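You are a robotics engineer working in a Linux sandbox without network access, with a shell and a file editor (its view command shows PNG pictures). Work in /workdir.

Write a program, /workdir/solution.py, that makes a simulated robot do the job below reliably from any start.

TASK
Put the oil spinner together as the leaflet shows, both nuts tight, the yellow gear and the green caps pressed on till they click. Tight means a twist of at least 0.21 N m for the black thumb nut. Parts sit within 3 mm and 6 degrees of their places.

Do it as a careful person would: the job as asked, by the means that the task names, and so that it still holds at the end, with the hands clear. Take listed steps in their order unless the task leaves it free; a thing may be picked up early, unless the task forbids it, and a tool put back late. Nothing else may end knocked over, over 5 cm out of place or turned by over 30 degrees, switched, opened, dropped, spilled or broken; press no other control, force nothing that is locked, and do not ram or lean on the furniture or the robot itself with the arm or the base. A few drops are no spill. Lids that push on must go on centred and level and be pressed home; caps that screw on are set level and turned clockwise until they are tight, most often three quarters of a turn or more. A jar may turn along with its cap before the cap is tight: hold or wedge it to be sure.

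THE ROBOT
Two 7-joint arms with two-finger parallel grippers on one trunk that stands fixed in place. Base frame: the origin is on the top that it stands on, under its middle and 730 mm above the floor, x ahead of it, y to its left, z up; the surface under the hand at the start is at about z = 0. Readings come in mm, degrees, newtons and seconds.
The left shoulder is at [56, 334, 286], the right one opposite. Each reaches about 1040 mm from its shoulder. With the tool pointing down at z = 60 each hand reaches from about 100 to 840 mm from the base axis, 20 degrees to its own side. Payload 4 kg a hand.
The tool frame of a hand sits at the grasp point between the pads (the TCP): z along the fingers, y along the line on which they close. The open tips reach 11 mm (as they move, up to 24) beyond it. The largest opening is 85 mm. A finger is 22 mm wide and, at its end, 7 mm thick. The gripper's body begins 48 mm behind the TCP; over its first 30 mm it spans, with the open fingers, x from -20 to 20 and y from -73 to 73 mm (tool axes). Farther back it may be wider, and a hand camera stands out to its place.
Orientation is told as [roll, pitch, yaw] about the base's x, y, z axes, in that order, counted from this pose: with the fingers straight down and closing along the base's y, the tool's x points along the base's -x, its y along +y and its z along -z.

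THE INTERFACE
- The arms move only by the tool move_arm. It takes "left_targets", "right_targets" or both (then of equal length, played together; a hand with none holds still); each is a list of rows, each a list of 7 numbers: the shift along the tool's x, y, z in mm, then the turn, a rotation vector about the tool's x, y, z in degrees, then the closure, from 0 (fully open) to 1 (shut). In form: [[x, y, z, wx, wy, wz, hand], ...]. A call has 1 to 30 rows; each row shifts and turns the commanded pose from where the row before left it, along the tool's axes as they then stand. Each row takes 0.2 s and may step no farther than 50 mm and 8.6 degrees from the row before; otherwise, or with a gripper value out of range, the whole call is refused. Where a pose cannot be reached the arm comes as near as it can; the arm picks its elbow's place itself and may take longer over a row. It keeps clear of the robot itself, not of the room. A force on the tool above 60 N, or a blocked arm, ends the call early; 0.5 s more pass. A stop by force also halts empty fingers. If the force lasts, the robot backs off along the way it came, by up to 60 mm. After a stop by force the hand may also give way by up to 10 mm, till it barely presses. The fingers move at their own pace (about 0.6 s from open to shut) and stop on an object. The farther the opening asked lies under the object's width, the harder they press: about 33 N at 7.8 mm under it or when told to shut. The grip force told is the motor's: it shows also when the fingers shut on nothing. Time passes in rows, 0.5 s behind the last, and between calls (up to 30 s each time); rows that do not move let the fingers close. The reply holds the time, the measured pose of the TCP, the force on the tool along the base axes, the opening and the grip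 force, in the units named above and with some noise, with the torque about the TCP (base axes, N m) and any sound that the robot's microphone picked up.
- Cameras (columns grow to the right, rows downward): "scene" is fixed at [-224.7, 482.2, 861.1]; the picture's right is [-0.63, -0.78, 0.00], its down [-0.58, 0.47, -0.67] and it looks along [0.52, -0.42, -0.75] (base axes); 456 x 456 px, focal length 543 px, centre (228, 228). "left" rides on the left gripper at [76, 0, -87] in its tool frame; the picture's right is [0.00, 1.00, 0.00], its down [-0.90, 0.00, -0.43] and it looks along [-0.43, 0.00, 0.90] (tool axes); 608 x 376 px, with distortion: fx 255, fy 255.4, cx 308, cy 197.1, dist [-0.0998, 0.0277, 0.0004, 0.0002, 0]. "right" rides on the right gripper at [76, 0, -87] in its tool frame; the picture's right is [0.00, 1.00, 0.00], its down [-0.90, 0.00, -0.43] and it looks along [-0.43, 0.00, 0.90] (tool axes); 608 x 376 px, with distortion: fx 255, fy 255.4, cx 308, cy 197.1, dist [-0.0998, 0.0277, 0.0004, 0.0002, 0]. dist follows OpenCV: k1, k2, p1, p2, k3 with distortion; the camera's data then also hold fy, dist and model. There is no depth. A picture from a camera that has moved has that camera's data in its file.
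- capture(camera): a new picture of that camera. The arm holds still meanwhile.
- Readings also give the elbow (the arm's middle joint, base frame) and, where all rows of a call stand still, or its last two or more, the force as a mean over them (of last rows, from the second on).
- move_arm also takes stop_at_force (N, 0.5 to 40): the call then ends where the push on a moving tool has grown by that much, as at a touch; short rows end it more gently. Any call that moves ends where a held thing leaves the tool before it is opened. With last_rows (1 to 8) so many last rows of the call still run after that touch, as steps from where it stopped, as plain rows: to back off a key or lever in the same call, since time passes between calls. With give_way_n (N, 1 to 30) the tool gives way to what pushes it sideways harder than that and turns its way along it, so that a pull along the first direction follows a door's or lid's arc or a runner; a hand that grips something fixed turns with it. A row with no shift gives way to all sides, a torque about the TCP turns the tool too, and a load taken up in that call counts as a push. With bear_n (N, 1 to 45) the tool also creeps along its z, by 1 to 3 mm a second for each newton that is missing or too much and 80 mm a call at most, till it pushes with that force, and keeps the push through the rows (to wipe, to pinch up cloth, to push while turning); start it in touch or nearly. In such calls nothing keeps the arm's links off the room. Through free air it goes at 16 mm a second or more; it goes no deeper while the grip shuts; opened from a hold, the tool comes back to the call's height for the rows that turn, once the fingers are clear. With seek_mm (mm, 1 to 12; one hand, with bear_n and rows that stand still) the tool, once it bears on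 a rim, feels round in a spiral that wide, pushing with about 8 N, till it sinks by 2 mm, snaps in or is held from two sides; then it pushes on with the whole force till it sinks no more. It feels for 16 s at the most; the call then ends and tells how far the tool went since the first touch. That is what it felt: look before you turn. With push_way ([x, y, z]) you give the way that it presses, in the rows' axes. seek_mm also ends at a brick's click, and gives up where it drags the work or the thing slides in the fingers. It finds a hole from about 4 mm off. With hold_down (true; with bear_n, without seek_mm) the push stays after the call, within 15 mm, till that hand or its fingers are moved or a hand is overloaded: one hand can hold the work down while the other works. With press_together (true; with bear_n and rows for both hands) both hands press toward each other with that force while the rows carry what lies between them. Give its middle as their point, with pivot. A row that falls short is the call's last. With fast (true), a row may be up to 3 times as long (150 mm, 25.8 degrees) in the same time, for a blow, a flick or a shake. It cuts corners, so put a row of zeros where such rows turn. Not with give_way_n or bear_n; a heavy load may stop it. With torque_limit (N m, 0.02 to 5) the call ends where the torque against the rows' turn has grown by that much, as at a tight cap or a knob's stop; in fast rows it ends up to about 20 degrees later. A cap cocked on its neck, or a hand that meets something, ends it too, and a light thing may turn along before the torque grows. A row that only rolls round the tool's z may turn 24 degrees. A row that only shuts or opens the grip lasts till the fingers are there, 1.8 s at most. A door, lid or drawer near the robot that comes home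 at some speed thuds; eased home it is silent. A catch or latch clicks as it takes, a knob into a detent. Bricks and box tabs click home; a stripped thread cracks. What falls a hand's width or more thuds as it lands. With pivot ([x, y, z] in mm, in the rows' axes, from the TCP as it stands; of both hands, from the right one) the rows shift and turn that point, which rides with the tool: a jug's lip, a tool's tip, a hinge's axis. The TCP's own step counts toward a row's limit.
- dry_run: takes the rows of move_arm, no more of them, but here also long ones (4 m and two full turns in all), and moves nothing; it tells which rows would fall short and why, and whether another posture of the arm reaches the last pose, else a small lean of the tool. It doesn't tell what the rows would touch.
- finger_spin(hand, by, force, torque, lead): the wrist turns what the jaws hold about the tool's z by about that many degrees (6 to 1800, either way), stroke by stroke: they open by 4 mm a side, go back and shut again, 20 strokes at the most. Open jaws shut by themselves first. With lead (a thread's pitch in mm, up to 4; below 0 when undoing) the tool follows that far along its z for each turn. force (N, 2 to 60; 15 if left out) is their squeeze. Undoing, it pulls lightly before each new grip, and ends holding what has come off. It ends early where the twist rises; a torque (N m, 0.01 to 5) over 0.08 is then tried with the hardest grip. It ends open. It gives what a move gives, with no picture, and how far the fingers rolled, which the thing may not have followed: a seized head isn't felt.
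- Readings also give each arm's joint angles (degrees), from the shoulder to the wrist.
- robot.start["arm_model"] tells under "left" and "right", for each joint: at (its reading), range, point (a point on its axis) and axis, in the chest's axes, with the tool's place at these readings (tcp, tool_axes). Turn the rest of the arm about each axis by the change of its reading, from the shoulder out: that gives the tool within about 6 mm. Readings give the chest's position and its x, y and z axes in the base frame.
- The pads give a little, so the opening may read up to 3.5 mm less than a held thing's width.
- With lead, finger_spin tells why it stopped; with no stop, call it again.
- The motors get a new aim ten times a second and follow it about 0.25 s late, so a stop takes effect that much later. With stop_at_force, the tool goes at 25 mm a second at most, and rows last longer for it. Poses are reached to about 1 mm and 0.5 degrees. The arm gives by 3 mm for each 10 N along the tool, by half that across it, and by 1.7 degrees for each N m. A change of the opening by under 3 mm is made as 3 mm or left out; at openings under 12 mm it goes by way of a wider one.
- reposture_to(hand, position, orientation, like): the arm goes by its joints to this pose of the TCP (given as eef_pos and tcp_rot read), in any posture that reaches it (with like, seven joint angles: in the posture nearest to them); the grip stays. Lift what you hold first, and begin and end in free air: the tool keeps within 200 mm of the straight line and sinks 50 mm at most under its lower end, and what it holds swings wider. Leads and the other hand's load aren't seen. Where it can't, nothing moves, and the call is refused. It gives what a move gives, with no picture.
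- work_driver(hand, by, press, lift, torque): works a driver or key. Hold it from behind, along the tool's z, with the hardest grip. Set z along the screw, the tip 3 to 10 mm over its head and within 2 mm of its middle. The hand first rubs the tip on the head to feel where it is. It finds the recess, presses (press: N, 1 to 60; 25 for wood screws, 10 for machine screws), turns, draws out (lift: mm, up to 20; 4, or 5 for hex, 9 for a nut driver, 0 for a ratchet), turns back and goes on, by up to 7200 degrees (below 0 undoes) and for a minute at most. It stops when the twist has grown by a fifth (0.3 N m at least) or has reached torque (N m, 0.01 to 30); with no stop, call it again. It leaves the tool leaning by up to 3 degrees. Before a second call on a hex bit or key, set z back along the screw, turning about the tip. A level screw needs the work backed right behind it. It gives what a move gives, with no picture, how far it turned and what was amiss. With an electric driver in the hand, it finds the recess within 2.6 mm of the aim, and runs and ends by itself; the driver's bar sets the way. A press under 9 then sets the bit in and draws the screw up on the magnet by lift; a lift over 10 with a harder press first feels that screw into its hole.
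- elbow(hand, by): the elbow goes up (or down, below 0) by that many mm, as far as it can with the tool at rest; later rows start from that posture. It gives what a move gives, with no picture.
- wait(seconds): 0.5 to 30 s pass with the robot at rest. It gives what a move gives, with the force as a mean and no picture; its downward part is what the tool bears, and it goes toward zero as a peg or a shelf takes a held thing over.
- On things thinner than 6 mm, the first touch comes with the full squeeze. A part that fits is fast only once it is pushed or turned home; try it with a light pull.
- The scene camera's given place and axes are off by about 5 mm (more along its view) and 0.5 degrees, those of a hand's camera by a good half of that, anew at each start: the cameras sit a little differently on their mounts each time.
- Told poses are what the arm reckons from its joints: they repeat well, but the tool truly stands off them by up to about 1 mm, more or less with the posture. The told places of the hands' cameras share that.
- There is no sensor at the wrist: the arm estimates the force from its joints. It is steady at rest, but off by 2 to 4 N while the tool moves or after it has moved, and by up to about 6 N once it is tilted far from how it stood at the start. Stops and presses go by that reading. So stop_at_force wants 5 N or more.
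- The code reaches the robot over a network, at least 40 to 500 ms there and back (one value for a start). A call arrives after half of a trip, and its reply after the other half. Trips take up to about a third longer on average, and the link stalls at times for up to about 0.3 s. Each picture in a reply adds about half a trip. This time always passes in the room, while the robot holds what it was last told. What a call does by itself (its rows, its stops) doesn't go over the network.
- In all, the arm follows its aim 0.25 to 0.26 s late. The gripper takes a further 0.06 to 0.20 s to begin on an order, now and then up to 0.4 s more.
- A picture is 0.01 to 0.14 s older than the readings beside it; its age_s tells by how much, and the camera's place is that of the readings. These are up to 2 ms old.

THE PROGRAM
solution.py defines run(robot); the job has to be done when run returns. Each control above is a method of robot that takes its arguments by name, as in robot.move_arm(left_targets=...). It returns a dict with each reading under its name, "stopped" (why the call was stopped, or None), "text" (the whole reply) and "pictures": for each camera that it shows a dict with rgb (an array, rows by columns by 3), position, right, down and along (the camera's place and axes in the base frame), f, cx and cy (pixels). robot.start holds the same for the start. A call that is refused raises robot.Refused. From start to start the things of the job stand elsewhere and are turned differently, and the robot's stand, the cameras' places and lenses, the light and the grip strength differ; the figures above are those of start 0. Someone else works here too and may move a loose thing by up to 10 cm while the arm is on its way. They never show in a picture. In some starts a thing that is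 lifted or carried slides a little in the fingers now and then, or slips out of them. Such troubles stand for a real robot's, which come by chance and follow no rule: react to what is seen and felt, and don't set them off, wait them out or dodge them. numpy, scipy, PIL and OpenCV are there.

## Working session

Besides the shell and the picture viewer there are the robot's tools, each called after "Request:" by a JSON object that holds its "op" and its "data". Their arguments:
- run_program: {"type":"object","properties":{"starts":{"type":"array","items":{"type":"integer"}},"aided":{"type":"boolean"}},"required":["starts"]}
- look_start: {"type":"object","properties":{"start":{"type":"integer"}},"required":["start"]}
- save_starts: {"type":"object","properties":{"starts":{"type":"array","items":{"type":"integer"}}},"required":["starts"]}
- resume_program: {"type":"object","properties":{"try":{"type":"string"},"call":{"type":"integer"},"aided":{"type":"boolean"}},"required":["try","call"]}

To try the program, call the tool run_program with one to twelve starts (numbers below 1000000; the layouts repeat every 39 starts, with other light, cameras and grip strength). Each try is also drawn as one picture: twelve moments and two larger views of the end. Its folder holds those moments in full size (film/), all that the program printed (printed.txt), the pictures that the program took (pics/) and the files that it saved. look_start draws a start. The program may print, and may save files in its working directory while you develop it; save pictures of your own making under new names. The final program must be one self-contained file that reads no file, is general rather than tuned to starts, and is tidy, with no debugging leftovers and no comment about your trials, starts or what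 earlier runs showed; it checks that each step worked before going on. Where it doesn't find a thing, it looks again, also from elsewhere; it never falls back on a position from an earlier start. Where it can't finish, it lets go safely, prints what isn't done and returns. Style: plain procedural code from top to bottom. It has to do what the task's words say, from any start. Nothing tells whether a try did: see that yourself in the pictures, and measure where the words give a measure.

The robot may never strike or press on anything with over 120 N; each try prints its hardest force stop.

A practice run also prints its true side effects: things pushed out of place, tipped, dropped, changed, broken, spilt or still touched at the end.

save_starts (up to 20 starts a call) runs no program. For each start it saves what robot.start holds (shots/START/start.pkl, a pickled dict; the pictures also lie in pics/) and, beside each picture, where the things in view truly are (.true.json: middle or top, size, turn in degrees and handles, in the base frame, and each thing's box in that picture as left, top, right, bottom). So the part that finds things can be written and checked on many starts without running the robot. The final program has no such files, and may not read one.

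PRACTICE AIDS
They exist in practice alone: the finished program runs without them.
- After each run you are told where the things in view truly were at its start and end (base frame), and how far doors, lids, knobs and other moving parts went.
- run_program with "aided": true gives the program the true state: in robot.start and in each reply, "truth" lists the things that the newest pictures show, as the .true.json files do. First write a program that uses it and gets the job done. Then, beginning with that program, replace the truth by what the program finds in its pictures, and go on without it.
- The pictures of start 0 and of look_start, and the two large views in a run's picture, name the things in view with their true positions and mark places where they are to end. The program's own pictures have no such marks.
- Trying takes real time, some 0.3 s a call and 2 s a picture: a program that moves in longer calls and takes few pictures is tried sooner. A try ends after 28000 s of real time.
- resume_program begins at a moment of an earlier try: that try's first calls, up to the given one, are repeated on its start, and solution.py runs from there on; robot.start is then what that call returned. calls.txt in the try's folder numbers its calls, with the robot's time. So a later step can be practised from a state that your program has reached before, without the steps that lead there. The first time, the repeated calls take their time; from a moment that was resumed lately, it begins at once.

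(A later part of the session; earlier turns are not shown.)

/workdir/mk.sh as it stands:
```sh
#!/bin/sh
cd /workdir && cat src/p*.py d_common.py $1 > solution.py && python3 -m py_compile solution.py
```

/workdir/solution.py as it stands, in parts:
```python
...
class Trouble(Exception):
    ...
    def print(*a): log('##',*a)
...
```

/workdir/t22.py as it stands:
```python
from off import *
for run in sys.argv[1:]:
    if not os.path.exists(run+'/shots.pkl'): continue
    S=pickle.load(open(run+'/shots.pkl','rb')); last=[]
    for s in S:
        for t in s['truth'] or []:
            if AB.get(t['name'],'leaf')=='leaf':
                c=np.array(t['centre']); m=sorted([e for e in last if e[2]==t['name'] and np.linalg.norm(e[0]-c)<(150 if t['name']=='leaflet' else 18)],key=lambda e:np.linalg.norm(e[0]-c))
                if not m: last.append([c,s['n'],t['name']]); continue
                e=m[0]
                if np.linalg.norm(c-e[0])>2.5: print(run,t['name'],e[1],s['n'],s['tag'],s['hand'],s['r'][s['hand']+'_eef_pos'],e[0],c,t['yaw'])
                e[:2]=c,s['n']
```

```bash
cd /workdir; cat src/p5*.py
```

```text
# ---------------------------------------------------------------- measuring with the hand that works

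IN_HAND = np.array([1.5, 0.4, 2.5, 0.2, 2.0, 0.2])    # how far a held part may have slid and turned, in tool axes
CLEAR = 0.36                                          # the least support of a part that is really there


def lose(thing):
    thing["lost"] = True
    raise Trouble(f"the {NAMES[thing['kind']]} is not where it was")


def nearest_hands(pose):
    """The hands in the order in which they suit a place: the nearer first, and rather the one that is at work."""
    return sorted(HANDS, key=lambda hand: apart(pose, make_pose(state[hand]["shoulder"])) + 200 * state[hand]["parked"])


def views_from(hand, poses):
    views = []
    for pose in poses:
        if pose is not None:
            travel(hand, pose)
            set_fingers(hand, 85)
            views.append(look(hand))
    return views


def look_round(pose, heights):
    """Views of a place from three sides, or as many as a hand can: as low and as steep as there is room for."""
    best, stands = (HANDS[0], []), [(height, 100) for height in heights]
    stands += [(height, 0.7 * (height + 60 - pose[2, 3])) for height in heights[-2:]]
    for (height, aside), hand in product(stands, nearest_hands(pose)):
        poses = [view_pose(hand, np.append(pose[:2, 3], height), yaw_of(tool(hand)) + yaw, aside) for yaw in (0, 120, 240)]
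        sides = {round(yaw_of(view) / 60) % 6: view for view in poses if view is not None}
        best = (hand, list(sides.values())) if len(sides) > len(best[1]) + (aside > 100 and len(best[1]) > 1) else best
        if len(sides) == 3:
            break
    return best


def calibrate(hand):
    """Finds how the hand's camera really sits, from views round one of the long parts and those near it."""
    for thing in (the("bridge"), the("base")):
        if state[hand]["calibrated"] or (the("base") if thing["step"] else thing)["lost"]:
            continue
        top = carry(thing["pose"], [0, 0, 38 if thing["kind"] == "bridge" else 100])
        poses = [view_pose(hand, top + height * UP, yaw) for yaw, height in ((0, 110), (120, 110), (240, 110), (60, 230))]
        if sum(pose is not None for pose in poses) >= 3:
            views = views_from(hand, poses)
            group = [part for part in things if not part["lost"] and apart(part["pose"], thing["pose"]) < 260]
            before, mount = [part["pose"] for part in group], state[hand]["mount"]
            for part in group:
                if not part["step"]:
                    search_fit(views, part, 6)
            refine_fit(views, group, hand=hand, widths=(6, 6, 4, 3, 2, 1.5, 1, 1))
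            for part, pose in zip(group, before):
                part["pose"] = pose
            if thing["support"] < CLEAR:
                state[hand]["mount"] = mount
                lose(the("base") if thing["step"] else thing)
            state[hand]["calibrated"] = True


def place_thing(thing, pose):
    """Gives a part a new pose; what is mounted on it moves along."""
    move = pose @ np.linalg.inv(thing["pose"])
    for part in things:
        if part is thing or part["step"] and thing["kind"] in ("base", part["step"]["on"]):
            part["pose"] = move @ part["pose"]


def measure(views, thing, within):
    """Fits a standing part to new pictures."""
    before = thing["pose"]
    fit_near(views, thing, within)
    found, thing["pose"] = thing["pose"], before
    if thing["kind"] in LONG and not any(part["step"] and thing["kind"] in ("base", part["kind"]) for part in things):
        found = right_way_round(views, thing["kind"], found)
    if thing["support"] < CLEAR:
        lose(the("base") if thing["step"] else thing)
    place_thing(thing, found)


def examine(thing, sure=False):
    """Looks how a part lies at about its place; it is lost if it is not there, or unseen and unsure.

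    A large round part may be perched high on others, so the hand keeps well above it.
    """
    kind, pose = thing["kind"], thing["pose"]
    top = carry(pose, part_points(kind))[:, 2].max()
    hand, poses = look_round(pose, [HIGH_VIEW] if kind in RIMMED else [top + 60, top + 130, max(top + 180, HIGH_VIEW)])
    thing["lost"] = bool(poses) or not sure
    if poses:
        calibrate(hand)
        views = views_from(hand, poses)
        fit = how_it_lies(views, kind, pose)
        middle = middle_of(kind, fit["pose"])
        taken = any(hidden_by(SHAPES[near["kind"]], near["pose"], middle[None], middle + UP, 0)[0]
                    for near in things if not near["lost"] and not near["step"])
        least = CLEAR if kind in LARGE and fit["pose"][2, 3] == pose[2, 3] else 0.48
        least += 0.12 * (state["clutter"][cells(middle)] > 0 and not sure and kind not in RIMMED)
        if fit["support"] > least and has_its_colour(views, fit) and not taken:
            place_thing(thing, fit["pose"])
            thing["lost"] = False


def inspect(hand, x):
    """Measures the spinner from both of its sides, at a place along it; by the other hand if this one can't."""
    base = the("base")
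    point = carry(base["pose"], [np.clip(x, -70, 70), 0, 215])
    for looker in (hand, other(hand)):
        poses = [view_pose(looker, point, yaw_of(base["pose"]) + side) for side in (90, -90)]
        poses = [pose for pose in poses if pose is not None]
        if poses:
            break
    else:
        raise Trouble("no hand can look at the spinner")
    calibrate(looker)
    poses.sort(key=lambda pose: abs(round_shoulder(looker, pose)[3] - wrist_roll(looker)))
    views = views_from(looker, poses)
    measure(views, base, 5)
    if the("bridge")["step"]:
        measure(views, the("bridge"), 2)
    state["inspected by"] = hand
    return views


def on_peg(views, thing, step):
    """Whether the pictures show a part on its peg; if so, it gets its pose there, at home or still above."""
    seat, kind, fits = seat_pose(step), step["kind"], []
    colour, height, radius, least = ("black", 26, 16, 0.75) if kind == "lid" else (*FACES[kind][:3], 0.32)
    face = [turn("z", angle) @ [0.7 * min(radius, 30), 0, height] for angle in range(0, 360, 30)]
    before = thing["pose"]
    for above in (0, 6, 12):
        thing["pose"] = level_pose(*seat[:2, 3], step["seat"] + above, yaw_of(before if kind == "crank" else seat))
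        refine_fit(views, [thing], np.array([2, 2, 3, FIXED, FIXED, 5]))
        coloured = colour_at(views, colour, thing["pose"], face) > least
        if coloured and thing["support"] > CLEAR and apart(thing["pose"], seat) < 2.8:
            fits.append((thing["support"] - 0.005 * above, thing["pose"]))
    thing["pose"] = before
    if fits:
        pose = max(fits, key=lambda fit: fit[0])[1]
        play = (1.5 if kind in ("lid", "bridge") else 2.8) + 0.3 * state["whim"]
        height = pose[2, 3] if pose[2, 3] > step["seat"] + play else step["seat"]
        thing["pose"] = level_pose(*seat[:2, 3], height, yaw_of(pose))
    return bool(fits)


# ---------------------------------------------------------------- taking and setting down

def holding(hand):
    """Whether the fingers press on something as wide as the held part."""
    width = state["held"]["hold"]["width"]
    return max(width - 7.5, 1.5) < opening(hand) < width + 3.5 and state["reading"][hand + "_grasp_force"] > 6


def held_pose(hand):
    return tool(hand) @ state["held"]["hold"]["in_hand"]


def tool_at(pose):
    """The tool's pose with the held part at a pose."""
    return pose @ np.linalg.inv(state["held"]["hold"]["in_hand"])


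def check_hold(hand, view):
    """Checks that the part still sits in the fingers as it was taken; a slide is allowed for."""
    thing = state["held"]
    thing["pose"] = held_pose(hand)
    if not holding(hand):
        raise Trouble(f"the {NAMES[thing['kind']]} has slipped from the fingers")
    fits, axes = [], tool(hand)[:3, :3]
    for slide in (0, 4, 8):
        thing["pose"] = make_pose(slide * axes[:, 2]) @ held_pose(hand)
        refine_fit([view], [thing], IN_HAND, axes, widths=(4, 2.5, 1.5, 1, 1))
        fits.append((thing["support"] - 0.005 * slide, thing["pose"]))
    support, thing["pose"] = max(fits, key=lambda fit: fit[0])
    if support < CLEAR or (support < 0.5 and not has_its_colour([view], thing)):
        raise Trouble(f"the {NAMES[thing['kind']]} has shifted in the fingers")
    if np.linalg.norm(thing["pose"][:3, 3] - held_pose(hand)[:3, 3]) > 3:
        thing["hold"]["in_hand"] = np.linalg.inv(tool(hand)) @ thing["pose"]


def creep(hand, goal, step, force):
    """Goes straight to a pose, or till something pushes back with a force; tells whether it did."""
    return bool(send_rows(hand, rows_through(tool(hand), [goal], step), stop_at_force=force)["stopped"])


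def lower(hand, depth, step=1.5, force=6):
    return creep(hand, shifted(tool(hand), z=-depth), step, force)


def reach_round(thing, way):
    """Brings the open fingers round a part, measuring it from above on the way if it lies in the open."""
    hand, thing["pose"], entry = way["hand"], way["pose"], way["entry"]
    above = shifted(thing["pose"] @ np.linalg.inv(way["in_hand"]), *entry[:2], HOVER)
    roomy = not way["slack"] and crowding(above[None], hand_points(85), margins(height_map()))[0] < 5
    wake(hand, round_shoulder(hand, above)[3])
    if not roomy:
        set_fingers(hand, way["open"])
    travel(hand, above)
    if roomy:
        set_fingers(hand, 85)
    view = look(hand)
    if scan_edges(view, thing, 2) and not entry.any():
        measure([view], thing, 6)
    grasp = thing["pose"] @ np.linalg.inv(way["in_hand"])
    beside = shifted(grasp, *entry)
    if apart(beside, above) > 18 or abs(wrap(yaw_of(beside) - yaw_of(above))) > 20:
        lose(thing)
    set_fingers(hand, way["open"])
    settle(hand, shifted(beside, z=HOVER))
    if lower(hand, HOVER - 3, 5.0, 12):
        lose(thing)
    settle(hand, beside)
    if entry.any() and creep(hand, grasp, 4.0, 12):
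        creep(hand, beside, 4.0, 25)
        lose(thing)
    settle(hand, grasp)


def take(thing, way):
    hand, in_hand = way["hand"], way["in_hand"].copy()
    reach_round(thing, way)
    set_fingers(hand, max(way["width"] - 9, 0))
    in_hand[[0, 2], 3] = (np.linalg.inv(tool(hand)) @ thing["pose"])[[0, 2], 3]
    thing["way"], thing["hold"], state["held"] = way, dict(way, in_hand=in_hand), thing
    beside = shifted(tool(hand), *way["entry"][:2], 2)
    if way["entry"].any() and creep(hand, beside, 4.0, 25):
        creep(hand, beside, 4.0, 25)
    if not holding(hand):
        let_go(hand)
        lose(thing)
    rise(hand, 30)
    check_hold(hand, look(hand))


def let_go(hand):
    thing = state["held"]
    thing["pose"] = held_pose(hand)
    set_fingers(hand, max(thing["hold"]["width"], opening(hand)) + 12)
    state["held"] = None
    rise(hand, 25)


def set_down(hand, pose):
    thing = state["held"]
    travel(hand, shifted(tool_at(pose), z=25))
    lower(hand, 35, 2.0)
    let_go(hand)
    thing["pose"] = level_pose(*(middle_of(thing["kind"], pose) if fallen(pose) else pose[:3, 3])[:2], 0, yaw_of(pose))


def move_to_spot(thing, step, ways, lean=0):
    """Takes a part in one of some ways to a free spot, and sets it down there at a lean."""
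    if not ways:
        raise Trouble(f"no hand can take the {NAMES[thing['kind']]}")
    way, spot = way_to_spot(thing, step, ways, lean)
    calibrate(way["hand"])
    take(thing, way)
    set_down(way["hand"], spot)
    if fallen(way["pose"]) or way["width"] != GRIPS[thing["kind"]][0]:
        examine(thing)
    if thing["lost"]:
        lose(thing)


def roll_back(thing, room):
    """Tips the bridge from its side onto its underside, by a push of the shut fingers against its upper edge."""
    pose, pushes = thing["pose"], []
    ahead = unit(-pose[:3, 2] * [1, 1, 0])
    for hand, x, yaw in product(HANDS, (-25, 26, -50, 80, -80), (90, -90)):
        tips = carry(pose, [x, 16 * np.sign(pose[2, 1]), 12]) - 9 * UP
        tools = np.array([make_pose(tips + far * ahead + finger_reach(0) * UP, tool_axes(yaw_of(pose) + yaw))
                          for far in (-18, 2, 22)])
        cost = rate_tools(hand, tools, 0, HOVER, room, 1.0).max() + abs(x) / 30 + state[hand]["parked"]
        if np.isfinite(cost) and gets_to(hand, shifted(tools[0], z=HOVER), hand_points(0), height_map()):
            pushes.append((cost, hand, tools))
    if not pushes:
        raise Trouble("no hand gets at the gear bridge")
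    _, hand, tools = min(pushes, key=lambda push: push[0])
    wake(hand, round_shoulder(hand, tools[0])[3])
    set_fingers(hand, 0)
    travel(hand, shifted(tools[0], z=HOVER))
    if not lower(hand, HOVER, 5.0, 12):
        creep(hand, tools[-1], 3.0, 12)
    rise(hand, HOVER)
    thing["pose"] = level_pose(*(pose[:3, 3] + 20 * ahead)[:2], 0, yaw_of(pose))
    examine(thing)
    if thing["lost"]:
        lose(thing)


def stand_up(thing, step):
    """Turns a fallen part upright, or onto its side if it is upside down; where there is no room, lays it elsewhere."""
    kind, lean, room = thing["kind"], lean_of(thing["pose"]), margins(height_map(thing))
    if kind == "bridge" and tipped(kind, lean):
        return roll_back(thing, room)
    goals = [0] + [90] * tipped(kind, lean) + [180] * (lean > 170)
    loose = partial(askew, thing)
    for (search, vary), goal in product(((open_ways, list), (open_ways, cramped), (open_ways, loose),
                                         (ways_from_aside, cramped), (ways_from_aside, loose)), goals):
        ways = search(thing, vary(turning_holds(kind, lean, goal) + end_holds(kind, lean) * (goal == 90)), room)
        if ways:
            break
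    move_to_spot(thing, step, ways, goal)


# ---------------------------------------------------------------- putting on

def bring_over(hand, step):
    """Carries the held part to just above its peg, and looks whether both are still as they were."""
    thing = state["held"]
    seat = rate_seat(hand, step, thing["hold"], margins(height_map(thing)))
    if not np.isfinite(seat["cost"]):
        raise Trouble(f"the {hand} hand has no room at the {NAMES[thing['kind']]}'s seat")
    over = shifted(seat["pose"], z=step["top"] - step["seat"] + 8)
    travel(hand, tool_at(over))
    view = look(hand)
    check_hold(hand, view)
    base, before = the("base"), the("base")["pose"]
    refine_fit([view], [base], np.array([1, 1, FIXED, FIXED, FIXED, 0.3]))
    base["pose"] = before
    if base["support"] < CLEAR - 0.05:
        lose(base)
    settle(hand, tool_at(over))


def slide_on(hand, step, deep, enough):
    """Lowers the held part over its peg, feeling for the hole till it is so deep; it must get deep enough."""
    for force, seek in ((6, False), (10, True), (10, True), (10, False)):
        lower(hand, held_pose(hand)[2, 3] - step["seat"] + 5, 1.5, force)
        if seek and held_pose(hand)[2, 3] > deep:
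            send_rows(hand, [[0] * 6] * 2, bear_n=10, seek_mm=4, push_way=(-UP @ tool(hand)[:3, :3]).tolist())
        if not holding(hand):
            raise Trouble(f"the {NAMES[step['kind']]} has slipped from the fingers")
        if held_pose(hand)[2, 3] < (enough if seek else deep):
            return
    raise Trouble(f"the {NAMES[step['kind']]} does not go over its peg")


def screw_down(hand, thing, step):
    """Turns the nut between the fingers down its stud till it is tight."""
    over = tool(hand)[2, 3] - thing["pose"][2, 3]
    for _ in range(6):
        told = command("finger_spin", hand=hand, by=1800, force=20, torque=NUT_TWIST, lead=NUT_PITCH)["text"]
        thing["pose"][2, 3] = tool(hand)[2, 3] - over
        if "stopped:" in told or thing["pose"][2, 3] < step["seat"] - 9:
            break
    thing["fast"] = "rose to the torque" in told or "too hard" in told
    set_fingers(hand, seat_holds("nut")[0]["open"])
    rise(hand, 25)


def clicked():
    return "snap" in state["heard"] or "click" in state["heard"]


def put_on(thing, step):
    """Fetches a part, sets it on its peg and makes it fast if it is of that kind; tells which hand did so."""
    for _ in range(3):
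        room, seat_room = margins(height_map(thing)), margins(height_map(thing, STEPS.index(step)))
        way = way_to_seat(step, thing["pose"], room, seat_room)
        if np.isfinite(way["cost"]) and (step["kind"] != "bridge" or abs(way["in_hand"][0, 3]) < 40):
            break
        slanted = holds(step["kind"], SLANTS) + peg_holds(step["kind"])
        move_to_spot(thing, step, ways_to_move(thing, room) or ways_from_aside(thing, cramped(slanted), room)
                     or ways_from_aside(thing, askew(thing, slanted), room))
    else:
        raise Trouble(f"no hand can bring the {NAMES[step['kind']]} to its seat")
    hand, thing["fast"] = way["hand"], False
    calibrate(hand)
    if state["inspected by"] != hand:
        inspect(hand, step["x"])
    take(thing, way)
    bring_over(hand, step)
    if step["kind"] == "nut":
        slide_on(hand, step, step["top"] - 5, step["top"] - 5)
        thing["pose"], state["held"] = held_pose(hand), None
        screw_down(hand, thing, step)
    elif step["kind"] in PRESSED:
        state["heard"] = ""
        slide_on(hand, step, step["top"] - 5, step["top"] - 4)
        lower(hand, 16, 1.0, PRESS)
        thing["fast"] = clicked()
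        let_go(hand)
    else:
        slide_on(hand, step, step["seat"] + (1.4 if step["kind"] == "lid" else 3), step["seat"] + 9)
        let_go(hand)
    return hand


def make_fast(thing, step):
    """Tightens a nut, or presses a part home with the finger tips, that already sits on its peg."""
    ways = open_ways(thing, seat_holds(thing["kind"]), margins(height_map(thing)))
    if not ways:
        raise Trouble(f"no hand gets at the {NAMES[thing['kind']]}")
    hand, above = ways[0]["hand"], shifted(ways[0]["pose"] @ np.linalg.inv(ways[0]["in_hand"]), z=HOVER)
    wake(hand, round_shoulder(hand, above)[3])
    set_fingers(hand, ways[0]["open"] if step["kind"] == "nut" else 0)
    travel(hand, above)
    settle(hand, above)
    if step["kind"] != "nut":
        state["heard"] = ""
        thing["fast"] = lower(hand, HOVER + 25, 1.0, PRESS) or clicked()
        rise(hand, 25)
    elif not lower(hand, HOVER - 1, 3.0, 12):
        screw_down(hand, thing, step)
    return hand


def do_step(step):
    """Does what is left to do of a step, and checks it."""
    thing = next(thing for thing in things if thing["kind"] == step["kind"] and not thing["step"])
    to_fasten = step["kind"] in PRESSED + ("nut",)
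    for _ in range(4):
        if fallen(thing["pose"]):
            stand_up(thing, step)
    if fallen(thing["pose"]):
        raise Trouble(f"the {NAMES[step['kind']]} does not stay upright")
    if apart(thing["pose"], seat_pose(step)) > 3 or (thing["pose"][2, 3] != step["seat"] and not to_fasten):
        hand = put_on(thing, step)
    elif to_fasten:
        hand = make_fast(thing, step)
    else:
        hand = nearest_hands(thing["pose"])[0]
    if not on_peg(inspect(hand, step["x"]), thing, step):
        lose(thing)
    if thing["pose"][2, 3] != step["seat"] or (to_fasten and not thing["fast"]):
        raise Trouble(f"the {NAMES[step['kind']]} is not home")
    thing["step"] = step


def clear_base():
    """Moves away the parts that the tub and lid would overhang."""
    for step in STEPS[2:]:
        for thing in things:
            if thing["kind"] == step["kind"] and apart(thing["pose"], seat_pose(STEPS[0])) < 200:
                rooms = [margins(height_map(thing, done)) for done in (0, STEPS.index(step))]
                now, later = (ways_to_move(thing, room) for room in rooms)
                overhung = headroom(thing["pose"][None], part_points(thing["kind"]), rooms[1][2][0])[0] < -20
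                if now and (overhung or not later or later[0]["cost"] > now[0]["cost"] + 4.5):
                    move_to_spot(thing, step, now)


def recover(step):
    """Brings the hand that worked back into free air, with its part set down on the table."""
    state["inspected by"] = None
    for hand in HANDS:
        thing = state["held"]
        if state[hand]["parked"]:
            continue
        if thing and holding(hand):
            thing["pose"], lean = held_pose(hand), lean_of(held_pose(hand))
            try:
                spot = way_to_spot(thing, step, [thing["way"]], 90 * round(lean / 90) * tipped(thing["kind"], lean))[1]
            except Trouble:
                spot = thing["way"]["pose"]
            set_down(hand, spot)
            thing["lost"] = True
        elif thing:
            let_go(hand)
            thing.update(pose=level_pose(*thing["pose"][:2, 3], 0, yaw_of(thing["pose"])), lost=True)
        elif tool(hand)[2, 3] < 200:
            set_fingers(hand, max(state[hand]["opening"], opening(hand) + 8))
            rise(hand, 50)
```

```bash
cd /workdir; ./mk.sh x1.py; cat x1.py | head -60
```

```text
_run=run
def run(robot):
    d_hook(); d_hook2()
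    try: _run(robot)
    except Exception as e:
        import traceback; log('CRASH',traceback.format_exc()[-900:])
    finally:
        import resource; log('## rss',resource.getrusage(0).ru_maxrss//1000,'cpu',round(time.process_time())); d_dump()
```

Request:
{"op": "run_program", "data": {"starts": [329,330,331,332,333,334], "aided": true}}

```text
start 329: the program ran to its end; ended at 1937 s after 928 calls; force stops 0; side effects: none; picture: runs/048_start329/film.png
truly, at the start (base frame, mm): spinner base middle [207.0, -127.0, 77.0], turned -111.0 degrees; red rubber pad middle [169.0, -338.0, 5.0], turned -97.0 degrees; steel tub middle [132.0, 151.0, 37.0], turned -6.0 degrees; brass bush middle [430.0, -470.0, 5.0], turned 117.0 degrees; sieve basket middle [389.0, 285.0, 50.0], turned 110.0 degrees; clear lid middle [447.0, -359.0, 13.0], turned -90.0 degrees; blue gear bridge middle [374.0, -128.0, 19.0], turned -92.0 degrees; white gear middle [136.0, -441.0, 6.0], turned 6.0 degrees; orange crank wheel middle [274.0, -448.0, 23.0], turned 41.0 degrees; small yellow gear middle [484.0, -86.0, 12.0], turned -6.0 degrees; black thumb nut middle [433.0, -125.0, 8.0], turned 17.0 degrees; black thumb nut middle [467.0, 76.0, 8.0], turned 75.0 degrees; green axle cap middle [260.0, 89.0, 9.0], turned -173.0 degrees; green axle cap middle [429.0, -261.0, 9.0], turned -110.0 degrees; leaflet middle [634.0, -90.0, 133.0], turned -90.0 degrees; long cream divider middle [470.0, -580.0, 27.0], turned -90.0 degrees
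truly, at the end (base frame, mm): spinner base middle [207.0, -127.0, 77.0], turned -111.0 degrees; steel tub middle [217.0, -100.0, 61.0], turned -41.0 degrees; sieve basket middle [217.0, -99.0, 100.0], turned 55.0 degrees; clear lid middle [218.0, -99.0, 105.0], turned -35.0 degrees; blue gear bridge middle [207.0, -127.0, 141.0], turned -111.0 degrees; white gear middle [207.0, -127.0, 140.0], turned 179.0 degrees; orange crank wheel middle [189.0, -175.0, 157.0], turned -111.0 degrees; small yellow gear middle [217.0, -99.0, 147.0], turned 127.0 degrees; black thumb nut middle [165.0, -240.0, 142.0], turned 11.0 degrees; black thumb nut middle [250.0, -13.0, 142.0], turned -48.0 degrees; green axle cap middle [207.0, -128.0, 156.0], turned 167.0 degrees; green axle cap middle [189.0, -175.0, 156.0], turned -47.0 degrees

start 330: the program ran to its end; ended at 1816 s after 910 calls; force stops 0; side effects: none; picture: runs/048_start330/film.png
truly, at the start (base frame, mm): spinner base middle [295.0, 11.0, 77.0], turned -90.0 degrees; red rubber pad middle [64.0, -168.0, 5.0], turned 88.0 degrees; steel tub middle [114.0, 164.0, 37.0], turned -96.0 degrees; brass bush middle [580.0, -234.0, 5.0], turned 139.0 degrees; sieve basket middle [338.0, 383.0, 50.0], turned 77.0 degrees; clear lid middle [384.0, -281.0, 13.0], turned -8.0 degrees; blue gear bridge middle [450.0, -19.0, 19.0], turned -80.0 degrees; white gear middle [199.0, -184.0, 6.0], turned 76.0 degrees; orange crank wheel middle [229.0, -320.0, 23.0], turned 151.0 degrees; small yellow gear middle [199.0, -13.0, 12.0], turned 133.0 degrees; black thumb nut middle [395.0, 260.0, 8.0], turned 156.0 degrees; black thumb nut middle [244.0, 231.0, 8.0], turned 75.0 degrees; green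 axle cap middle [329.0, -171.0, 9.0], turned -11.0 degrees; green axle cap middle [415.0, 212.0, 9.0], turned -89.0 degrees; leaflet middle [634.0, 10.0, 133.0], turned -90.0 degrees; pink fried cracker middle [346.0, -480.0, 38.0], turned -90.0 degrees
truly, at the end (base frame, mm): spinner base middle [295.0, 11.0, 77.0], turned -90.0 degrees; steel tub middle [295.0, 39.0, 61.0], turned -124.0 degrees; sieve basket middle [295.0, 40.0, 100.0], turned 18.0 degrees; clear lid middle [295.0, 40.0, 105.0], turned 7.0 degrees; blue gear bridge middle [295.0, 11.0, 141.0], turned -90.0 degrees; white gear middle [295.0, 10.0, 140.0], turned 71.0 degrees; orange crank wheel middle [295.0, -40.0, 157.0], turned -90.0 degrees; small yellow gear middle [295.0, 40.0, 147.0], turned -151.0 degrees; black thumb nut middle [295.0, -110.0, 142.0], turned -52.0 degrees; black thumb nut middle [295.0, 132.0, 142.0], turned 32.0 degrees; green axle cap middle [295.0, 10.0, 156.0], turned -5.0 degrees; green axle cap middle [295.0, -40.0, 156.0], turned -144.0 degrees

start 331: the program ran to its end; ended at 1809 s after 837 calls; force stops 0; side effects: none; picture: runs/048_start331/film.png
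truly, at the start (base frame, mm): spinner base middle [295.0, 11.0, 77.0], turned -90.0 degrees; red rubber pad middle [423.0, 8.0, 5.0], turned -24.0 degrees; steel tub middle [254.0, 340.0, 37.0], turned -157.0 degrees; brass bush middle [307.0, -388.0, 5.0], turned -27.0 degrees; sieve basket middle [503.0, 335.0, 50.0], turned -172.0 degrees; clear lid middle [471.0, -310.0, 13.0], turned -179.0 degrees; blue gear bridge middle [150.0, 31.0, 19.0], turned 70.0 degrees; white gear middle [349.0, -203.0, 6.0], turned -113.0 degrees; orange crank wheel middle [310.0, -307.0, 23.0], turned 88.0 degrees; small yellow gear middle [455.0, -58.0, 12.0], turned -161.0 degrees; black thumb nut middle [395.0, 98.0, 8.0], turned 74.0 degrees; black thumb nut middle [501.0, 135.0, 8.0], turned -87.0 degrees; green axle cap middle [348.0, 221.0, 9.0], turned -172.0 degrees; green axle cap middle [402.0, 184.0, 9.0], turned 23.0 degrees; long cream divider middle [470.0, -480.0, 27.0], turned -90.0 degrees; short brown divider middle [432.0, -480.0, 27.0], turned -90.0 degrees
truly, at the end (base frame, mm): spinner base middle [295.0, 11.0, 77.0], turned -90.0 degrees; steel tub middle [295.0, 41.0, 61.0], turned -121.0 degrees; sieve basket middle [295.0, 40.0, 100.0], turned 144.0 degrees; clear lid middle [295.0, 41.0, 105.0], turned -115.0 degrees; blue gear bridge middle [295.0, 12.0, 141.0], turned -90.0 degrees; white gear middle [295.0, 11.0, 140.0], turned -82.0 degrees; orange crank wheel middle [295.0, -39.0, 157.0], turned -96.0 degrees; small yellow gear middle [295.0, 40.0, 147.0], turned 150.0 degrees; black thumb nut middle [295.0, -110.0, 142.0], turned 20.0 degrees; black thumb nut middle [295.0, 132.0, 142.0], turned 146.0 degrees; green axle cap middle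 [295.0, 11.0, 156.0], turned 87.0 degrees; green axle cap middle [295.0, -39.0, 156.0], turned -33.0 degrees

start 332: the program ran to its end; ended at 1635 s after 790 calls; force stops 0; side effects: none; picture: runs/048_start332/film.png
truly, at the start (base frame, mm): spinner base middle [305.0, 31.0, 77.0], turned -87.0 degrees; red rubber pad middle [208.0, -270.0, 5.0], turned 126.0 degrees; steel tub middle [240.0, 345.0, 37.0], turned 124.0 degrees; brass bush middle [326.0, -392.0, 5.0], turned -177.0 degrees; sieve basket middle [454.0, 323.0, 50.0], turned -173.0 degrees; clear lid middle [445.0, -260.0, 13.0], turned -90.0 degrees; blue gear bridge middle [420.0, 45.0, 19.0], turned -90.0 degrees; white gear middle [198.0, -157.0, 6.0], turned 108.0 degrees; orange crank wheel middle [89.0, -107.0, 23.0], turned -73.0 degrees; small yellow gear middle [410.0, -136.0, 12.0], turned -82.0 degrees; black thumb nut middle [123.0, 44.0, 8.0], turned -123.0 degrees; black thumb nut middle [493.0, 224.0, 8.0], turned -97.0 degrees; green axle cap middle [345.0, -311.0, 9.0], turned -162.0 degrees; green axle cap middle [330.0, -194.0, 9.0], turned -36.0 degrees; leaflet middle [630.0, 2.0, 133.0], turned -90.0 degrees; pink fried cracker middle [346.0, -480.0, 38.0], turned -90.0 degrees
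truly, at the end (base frame, mm): spinner base middle [305.0, 31.0, 77.0], turned -87.0 degrees; steel tub middle [303.0, 59.0, 61.0], turned 110.0 degrees; sieve basket middle [303.0, 60.0, 100.0], turned 141.0 degrees; clear lid middle [303.0, 60.0, 105.0], turned 81.0 degrees; blue gear bridge middle [305.0, 31.0, 141.0], turned -87.0 degrees; white gear middle [304.0, 29.0, 140.0], turned 97.0 degrees; orange crank wheel middle [308.0, -20.0, 157.0], turned -87.0 degrees; small yellow gear middle [303.0, 60.0, 147.0], turned -29.0 degrees; black thumb nut middle [298.0, 152.0, 142.0], turned -170.0 degrees; black thumb nut middle [312.0, -90.0, 142.0], turned 134.0 degrees; green axle cap middle [307.0, -20.0, 156.0], turned 177.0 degrees; green axle cap middle [305.0, 30.0, 156.0], turned -50.0 degrees

start 333: the program ran to its end; ended at 1680 s after 803 calls; force stops 0; side effects: none; picture: runs/048_start333/film.png
truly, at the start (base frame, mm): spinner base middle [258.0, 253.0, 77.0], turned -92.0 degrees; red rubber pad middle [67.0, 168.0, 5.0], turned -10.0 degrees; steel tub middle [141.0, 518.0, 37.0], turned 161.0 degrees; brass bush middle [382.0, 24.0, 5.0], turned -151.0 degrees; sieve basket middle [337.0, 480.0, 50.0], turned -101.0 degrees; clear lid middle [421.0, -98.0, 13.0], turned -97.0 degrees; blue gear bridge middle [354.0, 192.0, 19.0], turned -90.0 degrees; white gear middle [135.0, 87.0, 6.0], turned -48.0 degrees; orange crank wheel middle [220.0, -155.0, 23.0], turned 8.0 degrees; small yellow gear middle [280.0, -11.0, 12.0], turned -179.0 degrees; black thumb nut middle [435.0, 268.0, 8.0], turned 141.0 degrees; black thumb nut middle [427.0, 359.0, 8.0], turned -50.0 degrees; green axle cap middle [123.0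, -54.0, 9.0], turned -120.0 degrees; green axle cap middle [173.0, -29.0, 9.0], turned 178.0 degrees; leaflet middle [584.0, 210.0, 133.0], turned -90.0 degrees; pink fried cracker middle [296.0, -280.0, 38.0], turned -90.0 degrees
truly, at the end (base frame, mm): spinner base middle [258.0, 253.0, 77.0], turned -92.0 degrees; steel tub middle [259.0, 283.0, 61.0], turned 101.0 degrees; sieve basket middle [259.0, 282.0, 100.0], turned -149.0 degrees; clear lid middle [259.0, 282.0, 105.0], turned -41.0 degrees; blue gear bridge middle [258.0, 254.0, 141.0], turned -92.0 degrees; white gear middle [258.0, 253.0, 140.0], turned -50.0 degrees; orange crank wheel middle [257.0, 203.0, 157.0], turned -92.0 degrees; small yellow gear middle [259.0, 282.0, 147.0], turned 43.0 degrees; black thumb nut middle [263.0, 374.0, 142.0], turned -71.0 degrees; black thumb nut middle [253.0, 132.0, 142.0], turned 72.0 degrees; green axle cap middle [258.0, 253.0, 156.0], turned 148.0 degrees; green axle cap middle [256.0, 203.0, 156.0], turned 173.0 degrees

start 334: the program ran to its end; ended at 1746 s after 787 calls; force stops 0; side effects: none; picture: runs/048_start334/film.png
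truly, at the start (base frame, mm): spinner base middle [302.0, 209.0, 77.0], turned -92.0 degrees; red rubber pad middle [135.0, -134.0, 5.0], turned -96.0 degrees; steel tub middle [139.0, 478.0, 37.0], turned 75.0 degrees; brass bush middle [124.0, 179.0, 5.0], turned 33.0 degrees; sieve basket middle [338.0, 504.0, 50.0], turned -105.0 degrees; clear lid middle [502.0, -105.0, 13.0], turned 2.0 degrees; blue gear bridge middle [416.0, 211.0, 19.0], turned 81.0 degrees; white gear middle [180.0, 169.0, 6.0], turned 122.0 degrees; orange crank wheel middle [95.0, 56.0, 23.0], turned 89.0 degrees; small yellow gear middle [394.0, -20.0, 12.0], turned -79.0 degrees; black thumb nut middle [305.0, 391.0, 8.0], turned -174.0 degrees; black thumb nut middle [138.0, 251.0, 8.0], turned -51.0 degrees; green axle cap middle [338.0, 24.0, 9.0], turned -108.0 degrees; green axle cap middle [261.0, -6.0, 9.0], turned 147.0 degrees; leaflet middle [634.0, 210.0, 133.0], turned -90.0 degrees; pink fried cracker middle [346.0, -280.0, 38.0], turned -90.0 degrees
truly, at the end (base frame, mm): spinner base middle [302.0, 209.0, 77.0], turned -92.0 degrees; steel tub middle [303.0, 239.0, 61.0], turned 55.0 degrees; sieve basket middle [303.0, 238.0, 100.0], turned -155.0 degrees; clear lid middle [303.0, 238.0, 105.0], turned 32.0 degrees; blue gear bridge middle [302.0, 209.0, 141.0], turned -92.0 degrees; white gear middle [302.0, 208.0, 140.0], turned 150.0 degrees; orange crank wheel middle [300.0, 158.0, 157.0], turned -92.0 degrees; small yellow gear middle [303.0, 238.0, 147.0], turned -113.0 degrees; black thumb nut middle [297.0, 88.0, 142.0], turned 38.0 degrees; black thumb nut middle [306.0, 330.0, 142.0], turned -147.0 degrees; green axle cap middle [302.0, 208.0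, 156.0], turned -128.0 degrees; green axle cap middle [300.0, 158.0, 156.0], turned -175.0 degrees
```

```bash
cd /workdir; for d in runs/048*; do echo "== $d"; cat $d/printed.txt | head -12 | cut -c1-200; done; python3 t22.py runs/048*; grep -l -E "leant|blocked" runs/048*/log.txt
```

```text
== runs/048_start329
== runs/048_start330
== runs/048_start331
== runs/048_start332
== runs/048_start333
== runs/048_start334
runs/048_start332 short brown divider 339 576 reach_round right [413.2, -136.2, 78.0] [ 432. -480.   27.] [ 432. -467.   27.] -90.0
```

View /workdir/runs/048_start331/film.png

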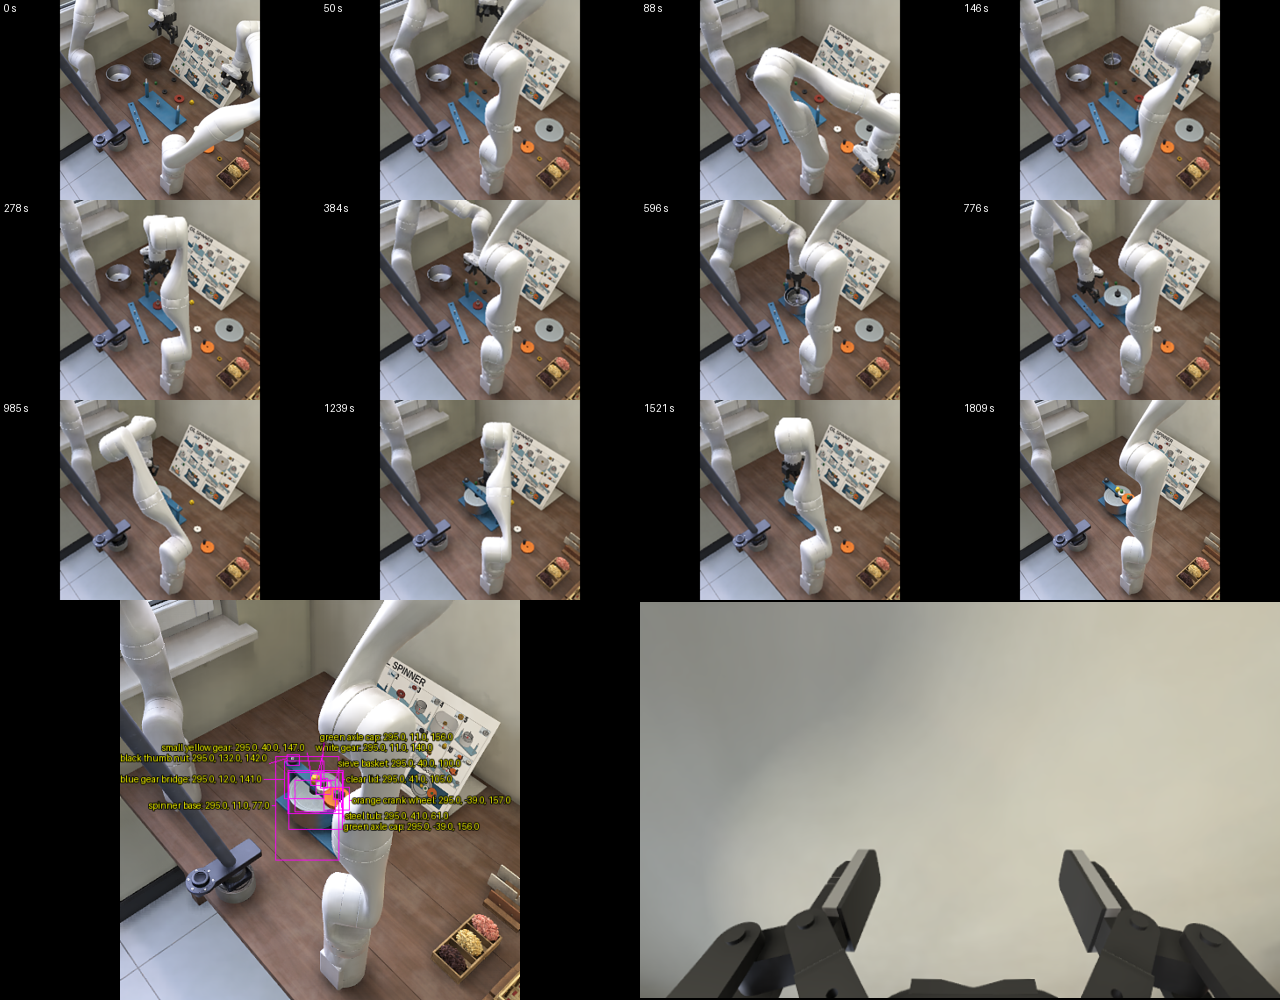

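```bash
cd /workdir; cp -r src src_old8; cat src/p*.py > solution.py; python3 -m py_compile solution.py; python3 -m pyflakes solution.py 2>&1 | head; awk 'length>125{c++} END{print c" lines >125"}' solution.py; awk '{ if (length>m) m=length } END {print m}' solution.py
python3 - <<'E'
import ast,re,collections
src=open('/workdir/solution.py').read()
t=ast.parse(src)
defs=[n.name for n in t.body if isinstance(n,(ast.FunctionDef,ast.ClassDef))]
names=[]
for n in t.body:
    if isinstance(n,ast.Assign):
        for tg in n.targets:
            for e in ast.walk(tg):
                if isinstance(e,ast.Name): names.append(e.id)
cnt=collections.Counter(e.id for e in ast.walk(t) if isinstance(e,ast.Name) and isinstance(e.ctx,ast.Load))
print('unused',[d for d in defs+names if cnt[d]==0])
# unused locals / args
for f in ast.walk(t):
    if isinstance(f,ast.FunctionDef):
        st={e.id for e in ast.walk(f) if isinstance(e,ast.Name) and isinstance(e.ctx,ast.Store)}|{a.arg for a in f.args.args}
        ld={e.id for e in ast.walk(f) if isinstance(e,ast.Name) and isinstance(e.ctx,ast.Load)}
        u=st-ld-{'_'}
        if u: print(f.name,u)
E
grep -n -E "open\(|truth|pickle|json|imwrite|sleep|start[0-9]|debug|log\(" solution.py | grep -v -E "is_open|np.log" | head; grep -n "#" solution.py | cut -c1-170
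```

```text
python3.13: No module named pyflakes
4 lines >125
128
unused ['run']
18:state = {}    # the robot, its last reading, and what is known of its arms and cameras
19:things = []   # the parts found so far: kind, pose, and the step that has put them on
26:# ---------------------------------------------------------------- the parts' shapes
64:             basket=(90, 136), bridge=(90, 115, -90, -115))    # the leans at which a part that tips over comes to rest
65:TURNED = ("base", "bridge", "crank")    # parts that are not round
70:# The leaflet's steps: the part, what carries it and where along that, the height of its underside
71:# when it is home, and the height of the peg that it goes over.
96:# ---------------------------------------------------------------- poses
158:# ---------------------------------------------------------------- the arms and what is in their way
591:# ---------------------------------------------------------------- pictures, and fitting a part's edges to them
594:ON_LEVEL = np.array([FREE, FREE, FIXED, FIXED, FIXED, FREE])    # how far x, y, z and the three turns may change
698:    edges = []    # points, the normals of the two faces that meet there, the bevel between them
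849:# ---------------------------------------------------------------- finding parts in pictures
851:# Colours as logarithms relative to the table's: lightness, red over green, green over blue; then their spreads.
859:# How a part looks from above: its colour, the height of that face, its half length and half width or its radii.
1177:    for _ in range(4):    # the table's edges are straight: what sticks out over them is wall or floor
1215:# ---------------------------------------------------------------- choosing the hand, the hold and the place
1217:GRIPS = {    # the width between the pads; the heights over the part's underside of the finger tips and of the held band's top
1221:PEGS = dict(bridge=[(WHITE_X, 8), (CRANK_X, 8)], crank=[(HANDLE_X, 13.6)])    # where along the part, and how thick
1225:SIGHT = np.linspace([10, 0, -5], [76, 0, -137], 20)    # the line from a held part to the camera when that hovers over it
1449:# ---------------------------------------------------------------- measuring with the hand that works
1451:IN_HAND = np.array([1.5, 0.4, 2.5, 0.2, 2.0, 0.2])    # how far a held part may have slid and turned, in tool axes
1452:CLEAR = 0.36                                          # the least support of a part that is really there
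1596:# ---------------------------------------------------------------- taking and setting down
1756:# ---------------------------------------------------------------- putting on
1916:# ---------------------------------------------------------------- looking for the parts
1919:SURE = 0.36    # the least score of a part that counts as found
1992:# ---------------------------------------------------------------- the job
```

```bash
cd /workdir; awk 'length>123{print FILENAME":"FNR": "$0}' src/p*.py; cat ed.py
```

```text
src/p1_arm.py:411:     """Where the upper arm has stood upright, the joints at its ends are wound up against each other: sets them straight."""
src/p3_find.py:165:     match = np.array([colour_at([view], "black", turned, [(HANDLE_X, 0, z) for z in (15, 22, 30, 38)]) for turned in poses])
src/p3_find.py:185:     views = [view for view in views if in_picture(view, project(view, point), 12)[0] and not hidden_by_hand(view, point)[0]]
src/p3_find.py:243:     found = [(match, pose, allowed) for floor, allowed in places for match, pose in candidates(views, kind, floor, allowed)]
src/p4_plan.py:5: GRIPS = {    # the width between the pads; the heights over the part's underside of the finger tips and of the held band's top
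src/p4_plan.py:78:     """Some holds varied for a small part that lies against something: by its rim, or turned so that they must pull it round."""
src/p4_plan.py:116:     cost = rate_tools(hand, tools, hold["open"], rise, room, hold["slack"]) + unseen * (headroom(tools, SIGHT, room[2][0]) < 0)
src/p4_plan.py:216:                                                     step["top"] - step["seat"] + 8, seat_room) for hold in seat_holds(kind))]
src/p4_plan.py:225:                 later = ways_to_take(kind, put["pose"], turning, room) if lean else [way_to_seat(step, spot, room, seat_room)]
src/p6_run.py:115:                   "big things": np.zeros(MAP_SIZE, np.float32), "shunned": [], "whim": 0, "dice": np.random.default_rng(0)})
def sub(f,a,b,n=1):
    s=open(f).read(); assert s.count(a)>=1,(f,a); open(f,'w').write(s.replace(a,b) if n==0 else s.replace(a,b,n))
def cut(f,a,b,new):
    s=open(f).read(); i=s.index(a); j=s.index(b,i) if b else len(s); open(f,'w').write(s[:i]+new+s[j:])
p0,p1,p2,p3,p4,p5,p6=['/workdir/src/'+x for x in('p0_head.py','p1_arm.py','p2_see.py','p3_find.py','p4_plan.py','p5_hand.py','p6_run.py')]
```

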